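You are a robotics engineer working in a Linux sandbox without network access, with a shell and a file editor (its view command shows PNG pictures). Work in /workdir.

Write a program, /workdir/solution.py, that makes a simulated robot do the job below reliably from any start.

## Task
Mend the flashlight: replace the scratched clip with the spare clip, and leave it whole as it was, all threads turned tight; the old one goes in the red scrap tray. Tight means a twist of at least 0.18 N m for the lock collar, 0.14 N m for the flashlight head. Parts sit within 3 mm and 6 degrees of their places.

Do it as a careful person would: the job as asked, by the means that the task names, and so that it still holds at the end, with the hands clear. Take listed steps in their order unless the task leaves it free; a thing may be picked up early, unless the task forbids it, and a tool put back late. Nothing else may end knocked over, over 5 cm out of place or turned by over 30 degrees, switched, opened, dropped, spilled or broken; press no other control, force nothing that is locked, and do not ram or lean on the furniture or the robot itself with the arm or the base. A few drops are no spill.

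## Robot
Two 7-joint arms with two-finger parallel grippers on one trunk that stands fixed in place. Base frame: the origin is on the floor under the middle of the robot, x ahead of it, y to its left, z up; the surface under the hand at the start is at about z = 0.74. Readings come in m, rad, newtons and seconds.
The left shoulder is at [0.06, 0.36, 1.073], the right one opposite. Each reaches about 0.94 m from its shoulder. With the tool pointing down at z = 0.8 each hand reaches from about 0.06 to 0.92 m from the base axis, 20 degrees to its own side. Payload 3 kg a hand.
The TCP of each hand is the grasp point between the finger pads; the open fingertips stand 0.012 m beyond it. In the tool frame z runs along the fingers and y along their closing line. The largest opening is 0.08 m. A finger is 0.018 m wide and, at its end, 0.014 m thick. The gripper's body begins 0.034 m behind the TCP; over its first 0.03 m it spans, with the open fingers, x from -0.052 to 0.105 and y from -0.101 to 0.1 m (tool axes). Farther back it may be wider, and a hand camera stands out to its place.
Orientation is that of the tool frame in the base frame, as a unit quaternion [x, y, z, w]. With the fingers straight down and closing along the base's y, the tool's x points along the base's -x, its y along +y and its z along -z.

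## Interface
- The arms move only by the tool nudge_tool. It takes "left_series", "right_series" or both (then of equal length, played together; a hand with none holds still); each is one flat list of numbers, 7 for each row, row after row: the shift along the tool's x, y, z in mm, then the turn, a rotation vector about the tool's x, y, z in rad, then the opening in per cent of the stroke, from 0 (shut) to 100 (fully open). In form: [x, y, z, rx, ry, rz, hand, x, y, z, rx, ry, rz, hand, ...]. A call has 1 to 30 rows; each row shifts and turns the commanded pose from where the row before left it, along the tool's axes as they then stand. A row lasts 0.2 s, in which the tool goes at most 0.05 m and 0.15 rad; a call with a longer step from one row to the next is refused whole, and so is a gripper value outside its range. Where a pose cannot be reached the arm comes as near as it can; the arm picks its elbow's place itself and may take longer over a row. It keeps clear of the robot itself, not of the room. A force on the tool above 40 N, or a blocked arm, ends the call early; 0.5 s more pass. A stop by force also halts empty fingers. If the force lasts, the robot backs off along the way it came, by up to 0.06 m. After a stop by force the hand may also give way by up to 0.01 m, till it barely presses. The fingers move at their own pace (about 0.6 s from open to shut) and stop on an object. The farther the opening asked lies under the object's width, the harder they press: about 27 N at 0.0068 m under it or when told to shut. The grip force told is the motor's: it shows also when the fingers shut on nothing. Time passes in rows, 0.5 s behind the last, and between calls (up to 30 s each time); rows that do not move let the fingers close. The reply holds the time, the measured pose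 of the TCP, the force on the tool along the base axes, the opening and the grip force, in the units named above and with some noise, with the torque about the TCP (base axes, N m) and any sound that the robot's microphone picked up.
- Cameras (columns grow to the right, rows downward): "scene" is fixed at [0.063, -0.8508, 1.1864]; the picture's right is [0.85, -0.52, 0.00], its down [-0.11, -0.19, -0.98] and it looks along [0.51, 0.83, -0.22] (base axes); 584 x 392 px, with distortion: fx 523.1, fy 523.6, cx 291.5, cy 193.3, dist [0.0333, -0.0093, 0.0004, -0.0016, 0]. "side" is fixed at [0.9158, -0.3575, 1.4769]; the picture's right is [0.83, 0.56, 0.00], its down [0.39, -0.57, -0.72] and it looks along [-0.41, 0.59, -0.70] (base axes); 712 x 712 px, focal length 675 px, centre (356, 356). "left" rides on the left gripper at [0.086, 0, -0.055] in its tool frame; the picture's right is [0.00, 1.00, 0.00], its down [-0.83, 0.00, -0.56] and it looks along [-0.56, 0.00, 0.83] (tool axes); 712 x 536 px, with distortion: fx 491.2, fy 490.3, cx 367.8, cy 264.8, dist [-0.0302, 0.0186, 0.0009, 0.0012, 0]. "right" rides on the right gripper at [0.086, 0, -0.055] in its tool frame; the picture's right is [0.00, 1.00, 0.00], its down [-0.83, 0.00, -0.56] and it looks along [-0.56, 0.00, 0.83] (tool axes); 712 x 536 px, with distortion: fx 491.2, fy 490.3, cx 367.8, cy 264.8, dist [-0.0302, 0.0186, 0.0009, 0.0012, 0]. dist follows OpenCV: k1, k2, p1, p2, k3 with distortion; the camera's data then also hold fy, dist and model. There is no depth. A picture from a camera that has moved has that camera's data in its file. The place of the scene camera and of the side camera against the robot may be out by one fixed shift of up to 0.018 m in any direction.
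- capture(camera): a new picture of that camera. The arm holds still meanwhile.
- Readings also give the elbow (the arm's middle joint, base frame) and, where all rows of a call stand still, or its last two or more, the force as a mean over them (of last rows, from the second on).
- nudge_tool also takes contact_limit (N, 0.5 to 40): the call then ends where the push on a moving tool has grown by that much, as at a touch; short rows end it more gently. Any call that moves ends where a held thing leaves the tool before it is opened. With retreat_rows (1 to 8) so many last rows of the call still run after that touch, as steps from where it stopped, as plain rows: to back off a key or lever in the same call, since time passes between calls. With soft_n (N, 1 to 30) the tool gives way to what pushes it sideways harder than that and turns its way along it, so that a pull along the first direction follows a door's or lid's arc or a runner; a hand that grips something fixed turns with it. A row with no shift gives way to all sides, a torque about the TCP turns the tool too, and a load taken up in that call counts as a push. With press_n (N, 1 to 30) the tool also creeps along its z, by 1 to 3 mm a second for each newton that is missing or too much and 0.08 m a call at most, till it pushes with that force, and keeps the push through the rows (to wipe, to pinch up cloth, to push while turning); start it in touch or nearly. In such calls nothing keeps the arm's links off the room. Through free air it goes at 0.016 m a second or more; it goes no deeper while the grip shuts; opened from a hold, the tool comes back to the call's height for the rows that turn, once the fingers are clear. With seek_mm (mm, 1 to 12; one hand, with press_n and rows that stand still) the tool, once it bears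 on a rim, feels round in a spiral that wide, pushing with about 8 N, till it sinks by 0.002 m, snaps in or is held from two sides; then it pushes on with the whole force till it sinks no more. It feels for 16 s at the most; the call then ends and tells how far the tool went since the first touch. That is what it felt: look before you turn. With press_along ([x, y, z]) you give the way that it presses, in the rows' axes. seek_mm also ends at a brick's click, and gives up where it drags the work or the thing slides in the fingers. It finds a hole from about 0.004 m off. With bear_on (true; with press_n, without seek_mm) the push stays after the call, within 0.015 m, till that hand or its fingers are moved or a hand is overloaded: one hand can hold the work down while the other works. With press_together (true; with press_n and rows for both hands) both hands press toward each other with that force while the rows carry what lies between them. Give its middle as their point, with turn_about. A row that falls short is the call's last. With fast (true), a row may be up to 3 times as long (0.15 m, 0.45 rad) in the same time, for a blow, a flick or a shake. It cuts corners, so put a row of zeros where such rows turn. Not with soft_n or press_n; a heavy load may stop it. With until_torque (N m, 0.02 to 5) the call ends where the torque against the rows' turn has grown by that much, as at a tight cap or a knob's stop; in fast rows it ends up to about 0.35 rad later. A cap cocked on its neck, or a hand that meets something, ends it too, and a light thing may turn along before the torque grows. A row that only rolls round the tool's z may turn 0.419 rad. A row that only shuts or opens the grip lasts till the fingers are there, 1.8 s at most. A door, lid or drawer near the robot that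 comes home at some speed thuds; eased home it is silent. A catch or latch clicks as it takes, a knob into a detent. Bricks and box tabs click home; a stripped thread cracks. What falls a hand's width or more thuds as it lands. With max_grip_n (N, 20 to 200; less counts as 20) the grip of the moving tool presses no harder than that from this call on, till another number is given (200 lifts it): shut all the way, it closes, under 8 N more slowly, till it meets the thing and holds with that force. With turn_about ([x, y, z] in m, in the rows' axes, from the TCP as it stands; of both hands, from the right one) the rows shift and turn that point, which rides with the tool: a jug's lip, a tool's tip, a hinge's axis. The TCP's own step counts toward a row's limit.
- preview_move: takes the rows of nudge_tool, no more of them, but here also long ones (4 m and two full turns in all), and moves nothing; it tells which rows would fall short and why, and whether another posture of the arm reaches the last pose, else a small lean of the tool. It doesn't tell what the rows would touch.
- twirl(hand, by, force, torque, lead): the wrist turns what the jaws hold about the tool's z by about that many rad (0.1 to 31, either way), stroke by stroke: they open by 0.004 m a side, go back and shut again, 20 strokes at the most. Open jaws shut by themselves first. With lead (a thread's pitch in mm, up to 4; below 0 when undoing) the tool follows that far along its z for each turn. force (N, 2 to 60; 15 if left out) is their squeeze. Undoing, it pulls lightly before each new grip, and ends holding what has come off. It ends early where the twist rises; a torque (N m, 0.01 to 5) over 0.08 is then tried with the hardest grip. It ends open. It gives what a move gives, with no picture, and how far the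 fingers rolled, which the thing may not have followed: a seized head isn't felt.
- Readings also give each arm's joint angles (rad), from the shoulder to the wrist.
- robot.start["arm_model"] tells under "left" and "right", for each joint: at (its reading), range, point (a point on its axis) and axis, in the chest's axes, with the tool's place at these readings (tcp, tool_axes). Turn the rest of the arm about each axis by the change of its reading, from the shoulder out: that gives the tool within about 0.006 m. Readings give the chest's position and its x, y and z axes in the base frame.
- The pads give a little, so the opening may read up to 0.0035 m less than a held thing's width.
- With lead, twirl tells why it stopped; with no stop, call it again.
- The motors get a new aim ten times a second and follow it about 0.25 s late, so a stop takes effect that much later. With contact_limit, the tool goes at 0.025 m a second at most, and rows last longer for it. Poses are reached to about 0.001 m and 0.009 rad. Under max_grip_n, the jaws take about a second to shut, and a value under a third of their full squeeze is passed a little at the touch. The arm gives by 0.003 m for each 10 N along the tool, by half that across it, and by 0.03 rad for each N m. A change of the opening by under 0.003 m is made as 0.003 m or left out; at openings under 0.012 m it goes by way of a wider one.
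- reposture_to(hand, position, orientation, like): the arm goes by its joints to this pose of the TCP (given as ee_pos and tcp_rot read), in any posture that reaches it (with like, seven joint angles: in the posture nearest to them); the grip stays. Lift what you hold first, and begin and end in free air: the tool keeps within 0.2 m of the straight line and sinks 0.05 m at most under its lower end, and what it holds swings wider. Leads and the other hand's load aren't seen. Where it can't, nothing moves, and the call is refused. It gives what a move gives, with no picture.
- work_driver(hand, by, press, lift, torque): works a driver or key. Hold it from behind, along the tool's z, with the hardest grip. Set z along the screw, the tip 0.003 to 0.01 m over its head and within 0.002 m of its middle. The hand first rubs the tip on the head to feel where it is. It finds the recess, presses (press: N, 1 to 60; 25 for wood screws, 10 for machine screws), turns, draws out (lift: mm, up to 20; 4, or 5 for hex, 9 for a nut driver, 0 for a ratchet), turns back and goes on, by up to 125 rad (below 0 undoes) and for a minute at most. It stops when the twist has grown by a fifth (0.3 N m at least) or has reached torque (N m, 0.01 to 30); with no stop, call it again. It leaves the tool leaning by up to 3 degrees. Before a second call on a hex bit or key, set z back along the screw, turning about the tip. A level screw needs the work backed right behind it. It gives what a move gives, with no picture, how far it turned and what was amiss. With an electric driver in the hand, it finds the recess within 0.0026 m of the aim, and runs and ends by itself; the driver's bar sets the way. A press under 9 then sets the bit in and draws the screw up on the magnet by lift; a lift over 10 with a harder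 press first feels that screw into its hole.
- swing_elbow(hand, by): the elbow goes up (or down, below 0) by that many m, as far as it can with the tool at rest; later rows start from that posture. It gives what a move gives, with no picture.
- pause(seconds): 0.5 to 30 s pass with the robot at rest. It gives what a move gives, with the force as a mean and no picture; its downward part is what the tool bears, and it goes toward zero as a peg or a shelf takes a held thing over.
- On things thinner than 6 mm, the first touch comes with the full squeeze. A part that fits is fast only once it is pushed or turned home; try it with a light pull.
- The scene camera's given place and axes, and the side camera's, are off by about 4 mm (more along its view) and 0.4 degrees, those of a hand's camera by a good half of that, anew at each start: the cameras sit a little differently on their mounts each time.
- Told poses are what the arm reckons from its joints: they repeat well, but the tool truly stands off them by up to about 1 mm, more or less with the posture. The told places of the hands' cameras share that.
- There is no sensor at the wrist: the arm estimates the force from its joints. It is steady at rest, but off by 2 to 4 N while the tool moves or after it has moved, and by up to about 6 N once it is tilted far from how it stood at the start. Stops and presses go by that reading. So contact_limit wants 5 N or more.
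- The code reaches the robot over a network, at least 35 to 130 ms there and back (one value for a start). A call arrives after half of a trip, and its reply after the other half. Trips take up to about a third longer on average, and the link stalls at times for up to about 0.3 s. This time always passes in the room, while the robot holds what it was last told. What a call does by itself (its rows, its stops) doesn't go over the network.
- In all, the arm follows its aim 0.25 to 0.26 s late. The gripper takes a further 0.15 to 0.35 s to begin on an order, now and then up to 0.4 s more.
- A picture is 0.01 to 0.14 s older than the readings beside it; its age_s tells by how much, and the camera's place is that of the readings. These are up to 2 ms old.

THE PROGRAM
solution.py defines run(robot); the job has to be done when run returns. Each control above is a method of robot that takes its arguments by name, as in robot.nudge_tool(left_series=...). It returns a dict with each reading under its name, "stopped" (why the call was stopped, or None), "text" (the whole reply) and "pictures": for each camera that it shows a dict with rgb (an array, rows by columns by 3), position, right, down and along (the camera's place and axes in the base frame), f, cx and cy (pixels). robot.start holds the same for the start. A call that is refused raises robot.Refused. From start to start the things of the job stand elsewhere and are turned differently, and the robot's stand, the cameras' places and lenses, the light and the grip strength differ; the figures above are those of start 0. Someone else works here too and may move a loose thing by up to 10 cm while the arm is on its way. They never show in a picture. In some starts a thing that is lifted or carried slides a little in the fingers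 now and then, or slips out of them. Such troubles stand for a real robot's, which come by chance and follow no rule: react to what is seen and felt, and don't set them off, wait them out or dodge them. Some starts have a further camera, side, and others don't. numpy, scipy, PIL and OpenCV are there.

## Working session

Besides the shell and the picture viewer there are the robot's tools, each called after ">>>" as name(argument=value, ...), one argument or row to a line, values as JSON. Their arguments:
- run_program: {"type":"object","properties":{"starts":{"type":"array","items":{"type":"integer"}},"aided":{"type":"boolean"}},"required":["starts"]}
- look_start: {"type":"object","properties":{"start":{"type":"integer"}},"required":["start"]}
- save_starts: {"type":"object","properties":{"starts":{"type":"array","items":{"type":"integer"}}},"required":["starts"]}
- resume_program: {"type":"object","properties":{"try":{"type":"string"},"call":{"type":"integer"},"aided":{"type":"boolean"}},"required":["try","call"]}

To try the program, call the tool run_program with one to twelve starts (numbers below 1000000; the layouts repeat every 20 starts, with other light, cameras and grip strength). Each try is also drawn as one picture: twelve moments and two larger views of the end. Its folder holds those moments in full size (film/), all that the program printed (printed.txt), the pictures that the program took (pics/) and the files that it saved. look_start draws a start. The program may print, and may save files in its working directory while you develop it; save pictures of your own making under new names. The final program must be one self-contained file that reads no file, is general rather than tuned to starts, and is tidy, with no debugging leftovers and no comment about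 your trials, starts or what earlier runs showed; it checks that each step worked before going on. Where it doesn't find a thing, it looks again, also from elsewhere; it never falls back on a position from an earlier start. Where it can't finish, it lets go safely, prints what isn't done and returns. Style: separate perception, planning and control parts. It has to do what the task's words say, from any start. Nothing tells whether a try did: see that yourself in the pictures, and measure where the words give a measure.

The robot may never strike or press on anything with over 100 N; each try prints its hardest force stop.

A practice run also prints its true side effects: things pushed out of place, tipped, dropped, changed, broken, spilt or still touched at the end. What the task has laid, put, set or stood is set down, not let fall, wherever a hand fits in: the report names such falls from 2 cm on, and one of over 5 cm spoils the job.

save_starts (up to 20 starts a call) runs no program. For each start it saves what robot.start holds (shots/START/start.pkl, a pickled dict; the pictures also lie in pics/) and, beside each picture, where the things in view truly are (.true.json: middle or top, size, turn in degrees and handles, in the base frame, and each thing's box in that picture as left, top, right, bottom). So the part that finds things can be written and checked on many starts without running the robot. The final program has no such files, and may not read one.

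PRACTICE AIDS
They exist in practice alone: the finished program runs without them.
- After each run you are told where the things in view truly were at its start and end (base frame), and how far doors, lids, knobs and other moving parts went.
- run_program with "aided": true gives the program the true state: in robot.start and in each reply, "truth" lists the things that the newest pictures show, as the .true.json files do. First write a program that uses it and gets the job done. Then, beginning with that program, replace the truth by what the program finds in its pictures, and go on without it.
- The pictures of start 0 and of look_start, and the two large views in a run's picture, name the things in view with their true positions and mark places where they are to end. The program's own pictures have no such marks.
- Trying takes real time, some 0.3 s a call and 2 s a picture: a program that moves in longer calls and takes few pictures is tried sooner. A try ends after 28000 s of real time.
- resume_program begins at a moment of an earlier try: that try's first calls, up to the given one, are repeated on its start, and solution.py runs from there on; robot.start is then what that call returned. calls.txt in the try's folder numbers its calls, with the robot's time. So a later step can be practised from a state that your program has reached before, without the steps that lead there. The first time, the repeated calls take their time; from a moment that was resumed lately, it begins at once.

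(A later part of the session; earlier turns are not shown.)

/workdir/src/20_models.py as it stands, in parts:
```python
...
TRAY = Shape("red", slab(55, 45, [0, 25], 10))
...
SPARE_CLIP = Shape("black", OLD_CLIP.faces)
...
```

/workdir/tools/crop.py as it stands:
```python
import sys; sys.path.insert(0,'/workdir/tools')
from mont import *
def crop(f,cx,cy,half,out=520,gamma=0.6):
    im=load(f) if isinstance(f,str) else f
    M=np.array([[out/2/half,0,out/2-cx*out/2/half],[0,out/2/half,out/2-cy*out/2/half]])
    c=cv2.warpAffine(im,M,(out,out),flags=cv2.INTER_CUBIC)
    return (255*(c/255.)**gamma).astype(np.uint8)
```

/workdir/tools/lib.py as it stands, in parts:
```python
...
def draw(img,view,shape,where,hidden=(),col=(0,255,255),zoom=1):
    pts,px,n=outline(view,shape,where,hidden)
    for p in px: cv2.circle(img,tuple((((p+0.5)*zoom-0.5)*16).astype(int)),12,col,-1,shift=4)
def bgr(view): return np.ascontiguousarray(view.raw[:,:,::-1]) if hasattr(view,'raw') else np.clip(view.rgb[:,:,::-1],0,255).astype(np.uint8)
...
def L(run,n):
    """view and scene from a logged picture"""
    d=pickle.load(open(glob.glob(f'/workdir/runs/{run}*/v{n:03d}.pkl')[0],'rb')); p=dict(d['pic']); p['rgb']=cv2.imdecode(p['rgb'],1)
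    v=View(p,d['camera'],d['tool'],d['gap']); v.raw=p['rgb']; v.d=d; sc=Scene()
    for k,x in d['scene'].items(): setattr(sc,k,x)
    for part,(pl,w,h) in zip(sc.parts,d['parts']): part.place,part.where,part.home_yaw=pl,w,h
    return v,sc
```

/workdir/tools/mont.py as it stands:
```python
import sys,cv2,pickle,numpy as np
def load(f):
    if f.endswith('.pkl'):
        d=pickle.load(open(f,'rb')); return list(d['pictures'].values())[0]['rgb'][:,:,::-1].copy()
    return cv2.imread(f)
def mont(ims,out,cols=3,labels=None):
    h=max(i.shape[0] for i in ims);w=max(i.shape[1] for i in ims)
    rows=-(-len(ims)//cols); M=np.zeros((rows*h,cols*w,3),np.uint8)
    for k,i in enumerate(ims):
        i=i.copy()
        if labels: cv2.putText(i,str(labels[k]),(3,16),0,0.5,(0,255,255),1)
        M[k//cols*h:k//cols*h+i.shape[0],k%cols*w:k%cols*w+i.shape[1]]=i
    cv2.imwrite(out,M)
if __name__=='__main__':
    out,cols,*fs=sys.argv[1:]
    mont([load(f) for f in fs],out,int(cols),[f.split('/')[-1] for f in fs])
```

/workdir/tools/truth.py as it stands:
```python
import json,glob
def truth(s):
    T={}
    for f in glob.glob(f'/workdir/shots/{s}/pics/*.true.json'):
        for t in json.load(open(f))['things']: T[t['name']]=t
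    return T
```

>>> run_program(
  starts=[0,2,3,4,5,6],
  aided=true,
)

```text
start 0: the program ran to its end; ended at 456 s after 296 calls; force stops 0; side effects: none; picture: runs/020_start0/film.png
truly, at the start (base frame, m): flashlight barrel middle [0.705, 0.17, 0.809], turned -90.0 degrees; spare clip middle [0.731, 0.042, 0.79], turned -112.0 degrees; grip ring middle [0.705, 0.17, 0.853], turned -90.0 degrees; lanyard ring middle [0.705, 0.165, 0.86], turned -90.0 degrees; lamp module middle [0.705, 0.17, 0.879], turned -90.0 degrees; lock collar middle [0.705, 0.17, 0.871], turned -90.0 degrees; flashlight head middle [0.705, 0.17, 0.887], turned -90.0 degrees; scratched clip middle [0.703, 0.17, 0.819], turned -90.0 degrees; red scrap tray top [0.61, 0.02, 0.744], turned -90.0 degrees; scrap tray middle [0.61, 0.02, 0.752], turned -90.0 degrees; clip peg middle [0.733, 0.041, 0.781], turned -112.0 degrees; plinth middle [0.83, -0.225, 0.754], turned -97.0 degrees
truly, at the end (base frame, m): flashlight barrel middle [0.705, 0.17, 0.809], turned -91.0 degrees; spare clip middle [0.704, 0.17, 0.819], turned -90.0 degrees; grip ring middle [0.704, 0.17, 0.853], turned -88.0 degrees; lanyard ring middle [0.705, 0.165, 0.86], turned -90.0 degrees; lamp module middle [0.705, 0.17, 0.881], turned -106.0 degrees; lock collar middle [0.705, 0.17, 0.874], turned -106.0 degrees; flashlight head middle [0.705, 0.17, 0.89], turned -106.0 degrees; scratched clip middle [0.618, 0.023, 0.748], turned 90.0 degrees; red scrap tray top [0.61, 0.02, 0.744], turned -90.0 degrees; clip peg middle [0.733, 0.041, 0.781], turned -112.0 degrees; scrap tray middle [0.61, 0.02, 0.752], turned -90.0 degrees; leaflet middle [0.911, 0.063, 0.873], turned -91.0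 degrees
Trying again: the spare clip keeps changing its place.
The flashlight is mended.

start 2: the program ran to its end; ended at 332 s after 154 calls; force stops 0; side effects: none; picture: runs/020_start2/film.png
truly, at the start (base frame, m): flashlight barrel middle [0.755, 0.17, 0.809], turned -90.0 degrees; spare clip middle [0.803, 0.076, 0.79], turned -104.0 degrees; grip ring middle [0.755, 0.17, 0.853], turned -90.0 degrees; lanyard ring middle [0.755, 0.165, 0.86], turned -90.0 degrees; lamp module middle [0.755, 0.17, 0.879], turned -90.0 degrees; lock collar middle [0.755, 0.17, 0.871], turned -90.0 degrees; flashlight head middle [0.755, 0.17, 0.887], turned -90.0 degrees; scratched clip middle [0.753, 0.17, 0.819], turned -90.0 degrees; red scrap tray top [0.66, 0.02, 0.744], turned -90.0 degrees; scrap tray middle [0.66, 0.02, 0.752], turned -90.0 degrees
truly, at the end (base frame, m): flashlight barrel middle [0.755, 0.17, 0.809], turned -89.0 degrees; spare clip middle [0.803, 0.076, 0.79], turned -104.0 degrees; grip ring middle [0.675, 0.308, 0.744], turned -69.0 degrees; lanyard ring middle [0.654, 0.223, 0.743], turned -168.0 degrees; lamp module middle [0.784, 0.277, 0.756], turned -57.0 degrees; lock collar middle [0.784, 0.277, 0.748], turned -56.0 degrees; flashlight head middle [0.784, 0.277, 0.765], turned -56.0 degrees; scratched clip middle [0.668, 0.02, 0.746], turned 90.0 degrees; red scrap tray top [0.66, 0.02, 0.744], turned -90.0 degrees; clip peg middle [0.805, 0.075, 0.781], turned -104.0 degrees; scrap tray middle [0.66, 0.02, 0.752], turned -90.0 degrees; leaflet middle [1.043, 0.168, 0.873], turned -109.0 degrees; plinth middle [0.88, -0.225, 0.754], turned -97.0 degrees; plinth middle [0.965, -0.225, 0.754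], turned -88.0 degrees; plinth middle [0.865, -0.295, 0.754], turned -86.0 degrees; plinth middle [0.945, -0.295, 0.754], turned -81.0 degrees
Trying again: the spare clip is no longer where it was.
Trying again: no hand can take the spare clip to the flashlight.
Trying again: the spare clip is no longer where it was.
Trying again: the spare clip is no longer where it was.
Trying again: the spare clip is no longer where it was.
Trying again: the spare clip is no longer where it was.
Stopped: the spare clip could not be put on the flashlight. Not done: fit the spare clip; put back the grip ring; put back the lanyard ring; put back the top; screw the top tight; look the work over.

start 3: the program ran to its end; ended at 487 s after 308 calls; force stops 0; side effects: none; picture: runs/020_start3/film.png
truly, at the start (base frame, m): flashlight barrel middle [0.755, 0.07, 0.809], turned -90.0 degrees; spare clip middle [0.773, -0.165, 0.79], turned -66.0 degrees; grip ring middle [0.755, 0.07, 0.853], turned -90.0 degrees; lanyard ring middle [0.755, 0.065, 0.86], turned -90.0 degrees; lamp module middle [0.755, 0.07, 0.879], turned -90.0 degrees; lock collar middle [0.755, 0.07, 0.871], turned -90.0 degrees; flashlight head middle [0.755, 0.07, 0.887], turned -90.0 degrees; scratched clip middle [0.753, 0.07, 0.819], turned -90.0 degrees; red scrap tray top [0.66, -0.08, 0.744], turned -90.0 degrees; scrap tray middle [0.66, -0.08, 0.752], turned -90.0 degrees; clip peg middle [0.775, -0.165, 0.781], turned -66.0 degrees
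truly, at the end (base frame, m): flashlight barrel middle [0.755, 0.07, 0.809], turned -91.0 degrees; spare clip middle [0.753, 0.07, 0.819], turned -90.0 degrees; grip ring middle [0.755, 0.07, 0.853], turned -91.0 degrees; lanyard ring middle [0.755, 0.065, 0.86], turned -92.0 degrees; lamp module middle [0.755, 0.07, 0.879], turned 46.0 degrees; lock collar middle [0.755, 0.07, 0.871], turned 46.0 degrees; flashlight head middle [0.755, 0.07, 0.887], turned 46.0 degrees; scratched clip middle [0.668, -0.081, 0.746], turned 90.0 degrees; red scrap tray top [0.661, -0.08, 0.744], turned -90.0 degrees; scrap tray middle [0.661, -0.08, 0.752], turned -90.0 degrees; clip peg middle [0.775, -0.165, 0.781], turned -66.0 degrees; leaflet middle [0.98, -0.057, 0.873], turned -94.0 degrees
The flashlight is mended.

start 4: the program ran to its end; ended at 452 s after 255 calls; force stops 0; side effects: none; picture: runs/020_start4/film.png
truly, at the start (base frame, m): flashlight barrel middle [0.755, -0.03, 0.809], turned -90.0 degrees; spare clip middle [0.819, -0.199, 0.79], turned -83.0 degrees; grip ring middle [0.755, -0.03, 0.853], turned -90.0 degrees; lanyard ring middle [0.755, -0.035, 0.86], turned -90.0 degrees; lamp module middle [0.755, -0.03, 0.879], turned -90.0 degrees; lock collar middle [0.755, -0.03, 0.871], turned -90.0 degrees; flashlight head middle [0.755, -0.03, 0.887], turned -90.0 degrees; scratched clip middle [0.753, -0.03, 0.819], turned -90.0 degrees; red scrap tray top [0.655, -0.017, 0.744], turned -20.0 degrees
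truly, at the end (base frame, m): flashlight barrel middle [0.755, -0.03, 0.809], turned -91.0 degrees; spare clip middle [0.754, -0.029, 0.819], turned -91.0 degrees; grip ring middle [0.755, -0.03, 0.853], turned -88.0 degrees; lanyard ring middle [0.756, -0.036, 0.86], turned -89.0 degrees; lamp module middle [0.754, -0.03, 0.879], turned -143.0 degrees; lock collar middle [0.755, -0.03, 0.871], turned -139.0 degrees; flashlight head middle [0.755, -0.03, 0.887], turned -139.0 degrees; scratched clip middle [0.672, -0.021, 0.746], turned 85.0 degrees; red scrap tray top [0.655, -0.017, 0.744], turned -20.0 degrees; scrap tray middle [0.655, -0.017, 0.752], turned -20.0 degrees; clip peg middle [0.82, -0.199, 0.781], turned -83.0 degrees; leaflet middle [1.008, -0.039, 0.873], turned -85.0 degrees
The flashlight is mended.

start 5: the program ran to its end; ended at 455 s after 251 calls; force stops 0; side effects: none; picture: runs/020_start5/film.png
truly, at the start (base frame, m): flashlight barrel middle [0.755, 0.02, 0.809], turned -90.0 degrees; spare clip middle [0.805, -0.084, 0.79], turned -65.0 degrees; grip ring middle [0.755, 0.02, 0.853], turned -90.0 degrees; lanyard ring middle [0.755, 0.015, 0.86], turned -90.0 degrees; lamp module middle [0.755, 0.02, 0.879], turned -90.0 degrees; lock collar middle [0.755, 0.02, 0.871], turned -90.0 degrees; flashlight head middle [0.755, 0.02, 0.887], turned -90.0 degrees; scratched clip middle [0.753, 0.02, 0.819], turned -90.0 degrees; red scrap tray top [0.677, -0.073, 0.744], turned 78.0 degrees; scrap tray middle [0.677, -0.073, 0.752], turned 78.0 degrees
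truly, at the end (base frame, m): flashlight barrel middle [0.755, 0.02, 0.809], turned -91.0 degrees; spare clip middle [0.754, 0.02, 0.819], turned -90.0 degrees; grip ring middle [0.755, 0.02, 0.853], turned -82.0 degrees; lanyard ring middle [0.755, 0.015, 0.86], turned -89.0 degrees; lamp module middle [0.755, 0.02, 0.879], turned 40.0 degrees; lock collar middle [0.755, 0.02, 0.871], turned 39.0 degrees; flashlight head middle [0.755, 0.02, 0.887], turned 39.0 degrees; scratched clip middle [0.678, -0.074, 0.746], turned 78.0 degrees; red scrap tray top [0.677, -0.073, 0.744], turned 78.0 degrees; scrap tray middle [0.677, -0.073, 0.752], turned 78.0 degrees; clip peg middle [0.807, -0.083, 0.781], turned -65.0 degrees
The flashlight is mended.

start 6: the program ran to its end; ended at 251 s after 126 calls; force stops 0; side effects: old clip is still touched; picture: runs/020_start6/film.png
truly, at the start (base frame, m): flashlight barrel middle [0.605, 0.02, 0.809], turned -90.0 degrees; spare clip middle [0.548, -0.113, 0.79], turned -67.0 degrees; grip ring middle [0.605, 0.02, 0.853], turned -90.0 degrees; lanyard ring middle [0.605, 0.015, 0.86], turned -90.0 degrees; lamp module middle [0.605, 0.02, 0.879], turned -90.0 degrees; lock collar middle [0.605, 0.02, 0.871], turned -90.0 degrees; flashlight head middle [0.605, 0.02, 0.887], turned -90.0 degrees; scratched clip middle [0.603, 0.02, 0.819], turned -90.0 degrees; red scrap tray top [0.691, -0.005, 0.744], turned 100.0 degrees; clip peg middle [0.55, -0.112, 0.781], turned -67.0 degrees; scrap tray middle [0.691, -0.005, 0.752], turned 100.0 degrees
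truly, at the end (base frame, m): flashlight barrel middle [0.605, 0.02, 0.809], turned -89.0 degrees; spare clip middle [0.548, -0.113, 0.79], turned -67.0 degrees; grip ring middle [0.647, 0.174, 0.744], turned 69.0 degrees; lanyard ring middle [0.455, 0.062, 0.743], turned 10.0 degrees; lamp module middle [0.538, 0.136, 0.756], turned -30.0 degrees; lock collar middle [0.538, 0.136, 0.748], turned -30.0 degrees; flashlight head middle [0.538, 0.136, 0.765], turned -29.0 degrees; scratched clip middle [0.498, -0.01, 1.087], turned 89.0 degrees; red scrap tray top [0.691, -0.005, 0.744], turned 100.0 degrees; clip peg middle [0.55, -0.112, 0.781], turned -67.0 degrees; scrap tray middle [0.691, -0.005, 0.752], turned 100.0 degrees; leaflet middle [0.862, -0.027, 0.873], turned -89.0 degrees
Trying again: the scratched clip met something above its place.
Trying again: the hand finds no way to put the scratched clip on the tray.
Trying again: the hand finds no way to put the scratched clip on the tray.
Trying again: the hand finds no way to put the scratched clip on the tray.
Trying again: the hand finds no way to put the scratched clip on the tray.
Trying again: the hand finds no way to put the scratched clip on the tray.
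Stopped: the scratched clip could not be put on the tray. Not done: lay the scratched clip in the tray; fit the spare clip; put back the grip ring; put back the lanyard ring; put back the top; screw the top tight; look the work over.
```

```bash
cd /workdir; grep -A400 "plan_pick ('top'" runs/020_start0/log.txt | grep -v "mean_twist<\|find_part\|find_tray\|regrip" | cut -c1-190 | sed -n '16,62p'; for s in 3 4 5; do echo; grep "roll<screw_on\|mean_twist [0-9-]" runs/020_start$s/log.txt | sed 's/.*\] //' | cut -c1-60 | tr '\n' '|'; grep -c "roll<tighten" runs/020_start$s/log.txt; done; grep -h "comes_off [TF]" runs/020*/log.txt | tr -d '\n'; grep "plan_pick ('grip" runs/020*/log.txt
```

```text
      measure_grasp top sup 1.00 change mm [-0. -0.  0.] deg [ 0.  0. -0.] -> [704.8 169.9 880.7] y-0.4 t0.1
#193 t362 l put_on_flashlight [704.0 169.5 910.3] y29.5 l0.6 gap39.2 G27 Fz 0.4 Tz -0.01  
#194 t363 l put_on_flashlight [704.6 169.4 907.0] y29.5 l0.9 gap39.2 G27 Fz 0.4 Tz -0.07  
#195 t364 l lower<land<put_on_flashlight [704.7 169.5 898.8] y29.5 l0.9 gap39.2 G27 Fz 1.0 Tz -0.03 STOP the force on the tool changed by as much as was asked; the c 
#196 t365 l set_fingers<land<put_on_flashlight [704.7 169.5 898.8] y29.5 l0.9 gap53.2 G0 Fz 1.0 Tz -0.04  
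#197 t367 l lift<land<put_on_flashlight [704.8 169.2 944.2] y29.5 l0.9 gap53.2 G0 Fz -0.2 Tz -0.06  
#198 t368 l travel<look_down_on<inspect<put_on_flashlight [705.4 170.4 959.0] y29.4 l0.2 gap53.2 G0 Fz 1.2 Tz -0.05  
      look v045 #199 look_down_on<inspect<put_on_flashlight 
      measure_axis (True, array([704.5, 170.5]))
#200 t370 l travel<look_down_on<inspect<grip_top<screw_on [704.7 170.5 958.8] y26.0 l0.1 gap53.2 G0 Fz 0.6 Tz -0.15  
      look v046 #201 look_down_on<inspect<grip_top<screw_on 
      measure_axis (True, array([704.8, 170. ]))
#202 t372 l travel<close_on<grip_top<screw_on [704.4 170.5 944.3] y26.0 l0.1 gap53.2 G0 Fz 0.5 Tz -0.12  
#203 t374 l lower<close_on<grip_top<screw_on [704.8 170.1 902.2] y26.0 l0.1 gap53.2 G0 Fz 0.7 Tz -0.12  
#204 t375 l close_on<grip_top<screw_on [704.9 170.0 898.8] y26.0 l0.1 gap53.2 G0 Fz 1.1 Tz -0.19  
#205 t377 l set_fingers<close_on<grip_top<screw_on [704.9 170.0 898.8] y26.0 l0.1 gap38.8 G21 Fz 1.1 Tz -0.2  
#206 t380 l roll<screw_on [705.0 169.5 898.4] y-119.7 l0.2 gap38.8 G21 Fz 0.4 Tz -0.23 STOP the torque grew by the amount asked; the commanded pose is n 
#207 t381 l set_fingers<tighten<screw_on [704.9 169.6 898.6] y-119.7 l0.4 gap53.8 G0 Fz 0.5 Tz -0.23  
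      mean_twist -0.23
#216 t389 l set_fingers<tighten<screw_on [704.8 169.6 898.6] y-119.7 l0.4 gap38.8 G27 Fz 0.5 Tz -0.25  
#217 t390 l roll<tighten<screw_on [704.9 169.7 898.6] y-120.6 l0.3 gap38.8 G27 Fz 1.0 Tz -0.07  
#218 t390 l roll<tighten<screw_on [705.0 169.7 898.6] y-121.1 l0.3 gap38.8 G27 Fz 1.0 Tz -0.14  
#219 t391 l roll<tighten<screw_on [704.9 169.7 898.6] y-122.0 l0.3 gap38.8 G27 Fz 1.1 Tz -0.12  
#220 t392 l roll<tighten<screw_on [704.9 169.7 898.6] y-122.8 l0.3 gap38.8 G27 Fz 1.0 Tz -0.07  
#221 t393 l roll<tighten<screw_on [704.8 169.7 898.6] y-123.3 l0.2 gap38.8 G27 Fz 0.9 Tz -0.2  
#222 t394 l roll<tighten<screw_on [704.8 169.7 898.6] y-124.2 l0.3 gap38.8 G27 Fz 0.2 Tz -0.1  
#223 t394 l roll<tighten<screw_on [704.8 169.8 898.6] y-124.6 l0.3 gap38.8 G27 Fz -0.1 Tz -0.13  
#224 t395 l roll<tighten<screw_on [704.8 169.7 898.6] y-125.4 l0.3 gap38.8 G27 Fz -0.3 Tz 0.03  
      mean_twist -0.0
#230 t400 l roll<tighten<screw_on [704.8 169.7 898.6] y-125.9 l0.3 gap38.8 G27 Fz -0.4 Tz -0.08  
#231 t400 l roll<tighten<screw_on [704.7 169.7 898.6] y-126.7 l0.2 gap38.8 G27 Fz -0.5 Tz -0.1  
#232 t401 l roll<tighten<screw_on [704.7 169.7 898.5] y-127.5 l0.3 gap38.8 G27 Fz -0.1 Tz -0.12  
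#233 t402 l roll<tighten<screw_on [704.7 169.7 898.5] y-128.3 l0.3 gap38.8 G27 Fz 0.4 Tz 0.02  
      mean_twist 0.0
#239 t407 l roll<tighten<screw_on [704.7 169.7 898.5] y-128.7 l0.3 gap38.8 G27 Fz 0.6 Tz 0.0  
      mean_twist -0.01
#245 t411 l roll<tighten<screw_on [704.7 169.7 898.5] y-129.6 l0.3 gap38.8 G27 Fz 0.0 Tz -0.05  
#246 t412 l roll<tighten<screw_on [704.7 169.7 898.5] y-129.9 l0.3 gap38.8 G27 Fz 0.3 Tz -0.08  
#247 t413 l roll<tighten<screw_on [704.7 169.7 898.5] y-131.0 l0.3 gap38.8 G27 Fz 1.3 Tz 0.01  
      mean_twist 0.0
#253 t418 l roll<tighten<screw_on [704.7 169.7 898.5] y-131.5 l0.3 gap38.8 G27 Fz 1.3 Tz -0.02  
#254 t418 l roll<tighten<screw_on [704.7 169.7 898.5] y-132.4 l0.2 gap38.8 G26 Fz 1.1 Tz -0.03  
#255 t419 l roll<tighten<screw_on [704.7 169.7 898.5] y-133.0 l0.3 gap38.8 G27 Fz 1.2 Tz 0.02  
      mean_twist 0.01
#261 t424 l roll<tighten<screw_on [704.7 169.7 898.5] y-133.5 l0.2 gap38.8 G27 Fz 1.4 Tz -0.02  
#262 t425 l roll<tighten<screw_on [704.7 169.7 898.5] y-134.5 l0.2 gap38.8 G27 Fz 1.4 Tz -0.01  
#263 t425 l roll<tighten<screw_on [704.7 169.7 898.5] y-135.0 l0.1 gap38.8 G26 Fz 1.1 Tz -0.04  

y-160.5 l0.3 gap40.5 G20 Fz 0.1 Tz -0.07  |y-160.0 l0.3 gap40.5 G20 Fz 1.0 Tz -0.12  |y-160.4 l0.1 gap40.5 G19 Fz 0.6 Tz -0.02  |y-159.8 l0.2 gap40.5 G19 Fz 0.6 Tz -0.03  |y-159.6 l0.4 gap40.5 G20 Fz 4.4 Tz 0.07  |y-157.7 l0.2 gap40.5 G20 Fz 0.8 Tz 0.1 STOP the torque grew |      mean_twist 0.12|      mean_twist 0.35|      mean_twist 0.36|      mean_twist 0.36|      mean_twist 0.37|      mean_twist 0.39|      mean_twist 0.5|39

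y-16.9 l0.3 gap40.5 G19 Fz 0.2 Tz 0.06  |y-17.2 l0.3 gap40.5 G20 Fz -0.2 Tz 0.12  |y-17.2 l0.2 gap40.5 G19 Fz -0.8 Tz 0.09  |y-17.2 l0.1 gap40.5 G19 Fz -0.4 Tz 0.05  |y-17.2 l0.3 gap40.5 G18 Fz 1.7 Tz 0.1  |y-16.6 l0.1 gap40.5 G20 Fz 0.9 Tz 0.23  |y123.5 l0.2 gap39.0 G13 Fz 1.2 Tz 0.08 STOP the torque grew |      mean_twist 0.1|      mean_twist 0.54|18

y-163.7 l0.0 gap40.6 G20 Fz 0.2 Tz -0.18  |y-163.8 l0.0 gap41.0 G19 Fz 0.3 Tz -0.05  |y-163.6 l0.2 gap41.0 G20 Fz 0.6 Tz 0.06  |y-163.6 l0.1 gap41.0 G20 Fz 1.0 Tz -0.06  |y-163.0 l0.2 gap40.6 G20 Fz 0.8 Tz -0.01  |y-163.3 l0.1 gap40.6 G20 Fz 3.1 Tz -0.04  |y-35.0 l0.0 gap39.4 G18 Fz -0.1 Tz -0.04 STOP the torque gre|      mean_twist 0.0|      mean_twist 0.5|5
      comes_off True      comes_off True      comes_off True      comes_off True      comes_off True      comes_off Trueruns/020_start0/log.txt:      plan_pick ('grip ring', 'left', '[0.0 0.0 13.5] y0.0 l0.0')
runs/020_start0/log.txt:      plan_pick ('grip ring', 'left', '[0.0 0.0 13.5] y0.0 l0.0')
runs/020_start0/log.txt:      plan_pick ('grip ring', 'left', '[0.0 0.0 13.5] y0.0 l0.0')
runs/020_start2/log.txt:      plan_pick ('grip ring', 'left', '[0.0 0.0 13.5] y0.0 l0.0')
runs/020_start3/log.txt:      plan_pick ('grip ring', 'left', '[0.0 0.0 13.5] y0.0 l0.0')
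runs/020_start3/log.txt:      plan_pick ('grip ring', 'left', '[0.0 0.0 13.5] y-45.0 l0.0')
runs/020_start4/log.txt:      plan_pick ('grip ring', 'right', '[0.0 0.0 13.5] y0.0 l0.0')
runs/020_start4/log.txt:      plan_pick ('grip ring', 'right', '[0.0 0.0 13.5] y0.0 l0.0')
runs/020_start5/log.txt:      plan_pick ('grip ring', 'left', '[0.0 0.0 13.5] y0.0 l0.0')
runs/020_start5/log.txt:      plan_pick ('grip ring', 'right', '[0.0 0.0 14.9] y0.0 l10.0')
runs/020_start6/log.txt:      plan_pick ('grip ring', 'left', '[0.0 0.0 13.5] y15.0 l0.0')
```

```bash
cd /workdir/tools
grep -A8 "plan_pick ('spare" ../runs/020_start2/log.txt | grep "plan_pick\|spare\|inspect" | cut -c1-130 | head -12; grep -A24 "plan_pick ('scratched" ../runs/020_start6/log.txt | grep -v find_part | cut -c1-170; python3 - <<'P'
from lib import *
ims=[]
ns=[int(l.split()[1][1:]) for l in open('../runs/020_start2/log.txt') if ' look ' in l and 'inspect' in l][-2:]
for n in ns[-1:]:
    v,sc=L('020_start2',n); im=bgr(v).copy(); draw(im,v,SPARE_CLIP,sc.spare.where); ims.append(im)
n=[int(l.split()[1][1:]) for l in open('../runs/020_start6/log.txt') if ' look ' in l and 'check_load<put_in_tray' in l][0]
v,sc=L('020_start6',n); im=bgr(v).copy(); draw(im,v,TRAY,sc.tray); ims.append(im)
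cv2.imwrite('../view/a.png',np.hstack(ims))
P
```

```text
      plan_pick ('spare clip', 'left', '[0.0 0.0 7.9] y160.0 l12.0')
#102 t214 l travel<look_down_on<inspect<take [778.5 86.6 890.1] y159.8 l1.0 gap47.9 G0 Fz 1.4 Tz -0.13  
#103 t215 l travel<look_down_on<inspect<take [785.9 83.7 875.0] y146.2 l0.2 gap47.9 G0 Fz -0.1 Tz -0.08  
      look v020 #104 look_down_on<inspect<take 
      find_part ('spare clip', False)
PRINT Trying again: the spare clip is no longer where it was.
      plan_pick ('spare clip', 'left', '[0.0 0.0 7.9] y160.0 l12.0')
#110 t235 l travel<look_down_on<inspect<take [779.3 87.0 891.4] y159.7 l1.2 gap59.9 G0 Fz 0.8 Tz 0.03  
#111 t237 l travel<look_down_on<inspect<take [787.4 83.8 875.9] y146.2 l0.1 gap59.9 G0 Fz 0.6 Tz -0.1  
      look v022 #112 look_down_on<inspect<take 
      find_part ('spare clip', '[805.4 75.3 816.0] y13.3 t0.0')
PRINT Trying again: no hand can take the spare clip to the flashlight.
      plan_pick ('scratched clip', 'right', '[0.0 0.0 7.1] y-180.0 l20.0')
#88 t182 l travel<stand_aside<use<take [400.7 420.2 1121.5] y-0.1 l0.5 gap54.4 G0 Fz 0.3 Tz 0.07  
#89 t189 r travel<calibrate<use<take [605.5 20.3 941.2] y-33.8 l0.1 gap79.9 G0 Fz -0.1 Tz -0.03  
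#90 t190 r travel<calibrate<use<take [605.3 20.0 941.1] y-33.8 l0.1 gap79.9 G0 Fz -0.2 Tz 0.0  
      look v017 #91 calibrate<use<take 
#92 t194 r travel<calibrate<use<take [605.0 19.5 906.1] y34.8 l0.2 gap79.9 G0 Fz 1.0 Tz 0.08  
      look v018 #93 calibrate<use<take 
#94 t197 r travel<calibrate<use<take [604.3 19.3 941.8] y103.6 l0.3 gap79.9 G0 Fz 0.2 Tz -0.09  
      look v019 #95 calibrate<use<take 
#96 t201 r travel<calibrate<use<take [604.8 19.9 905.8] y172.4 l0.1 gap79.9 G0 Fz -0.2 Tz 0.18  
      look v020 #97 calibrate<use<take 
      calibrate (array([-1.4,  1. , -2.2]), array([-0.1,  0.4,  0.6]), 0.94)
#98 t203 r travel<look_down_on<inspect<take [605.3 19.3 926.4] y-179.2 l0.1 gap79.9 G0 Fz -1.2 Tz -0.11  
      look v021 #99 look_down_on<inspect<take 
      measure_axis (True, array([605. ,  19.6]))
#100 t205 r travel<close_on<take [604.4 20.1 896.9] y-179.2 l19.8 gap47.9 G0 Fz -0.6 Tz 0.01  
#101 t208 r lower<close_on<take [605.1 19.5 855.7] y-179.2 l19.8 gap47.9 G0 Fz 0.2 Tz 0.07  
#102 t209 r close_on<take [604.7 19.7 851.7] y-179.2 l19.8 gap47.9 G0 Fz -0.4 Tz -0.15  
#103 t211 r set_fingers<close_on<take [604.7 19.7 851.8] y-179.4 l19.9 gap34.0 G31 Fz -1.3 Tz -0.08  
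#104 t213 r lift<take [604.7 19.5 890.5] y-179.4 l19.9 gap34.0 G32 Fz -2.0 Tz 0.18  
#105 t219 r travel<put_in_tray [684.0 -37.8 878.4] y69.4 l64.5 gap34.0 G32 Fz 1.8 Tz 0.1  
      look v022 #106 check_load<put_in_tray scratched clip [0.692, -0.015, 0.857] y159.0 t45
      measure_grasp scratched clip sup 0.08 change mm [-0.7 -0.  -3.8] deg [ 0.  1. -0.] -> [684.5 -36.5 875.6] y-110.8 t43.5
      find_tray [689.7 -7.1 740.0] y99.0 t0.0
#107 t222 r travel<put_in_tray [685.0 -38.2 838.6] y69.7 l64.7 gap34.0 G32 Fz 1.2 Tz 0.15  
```

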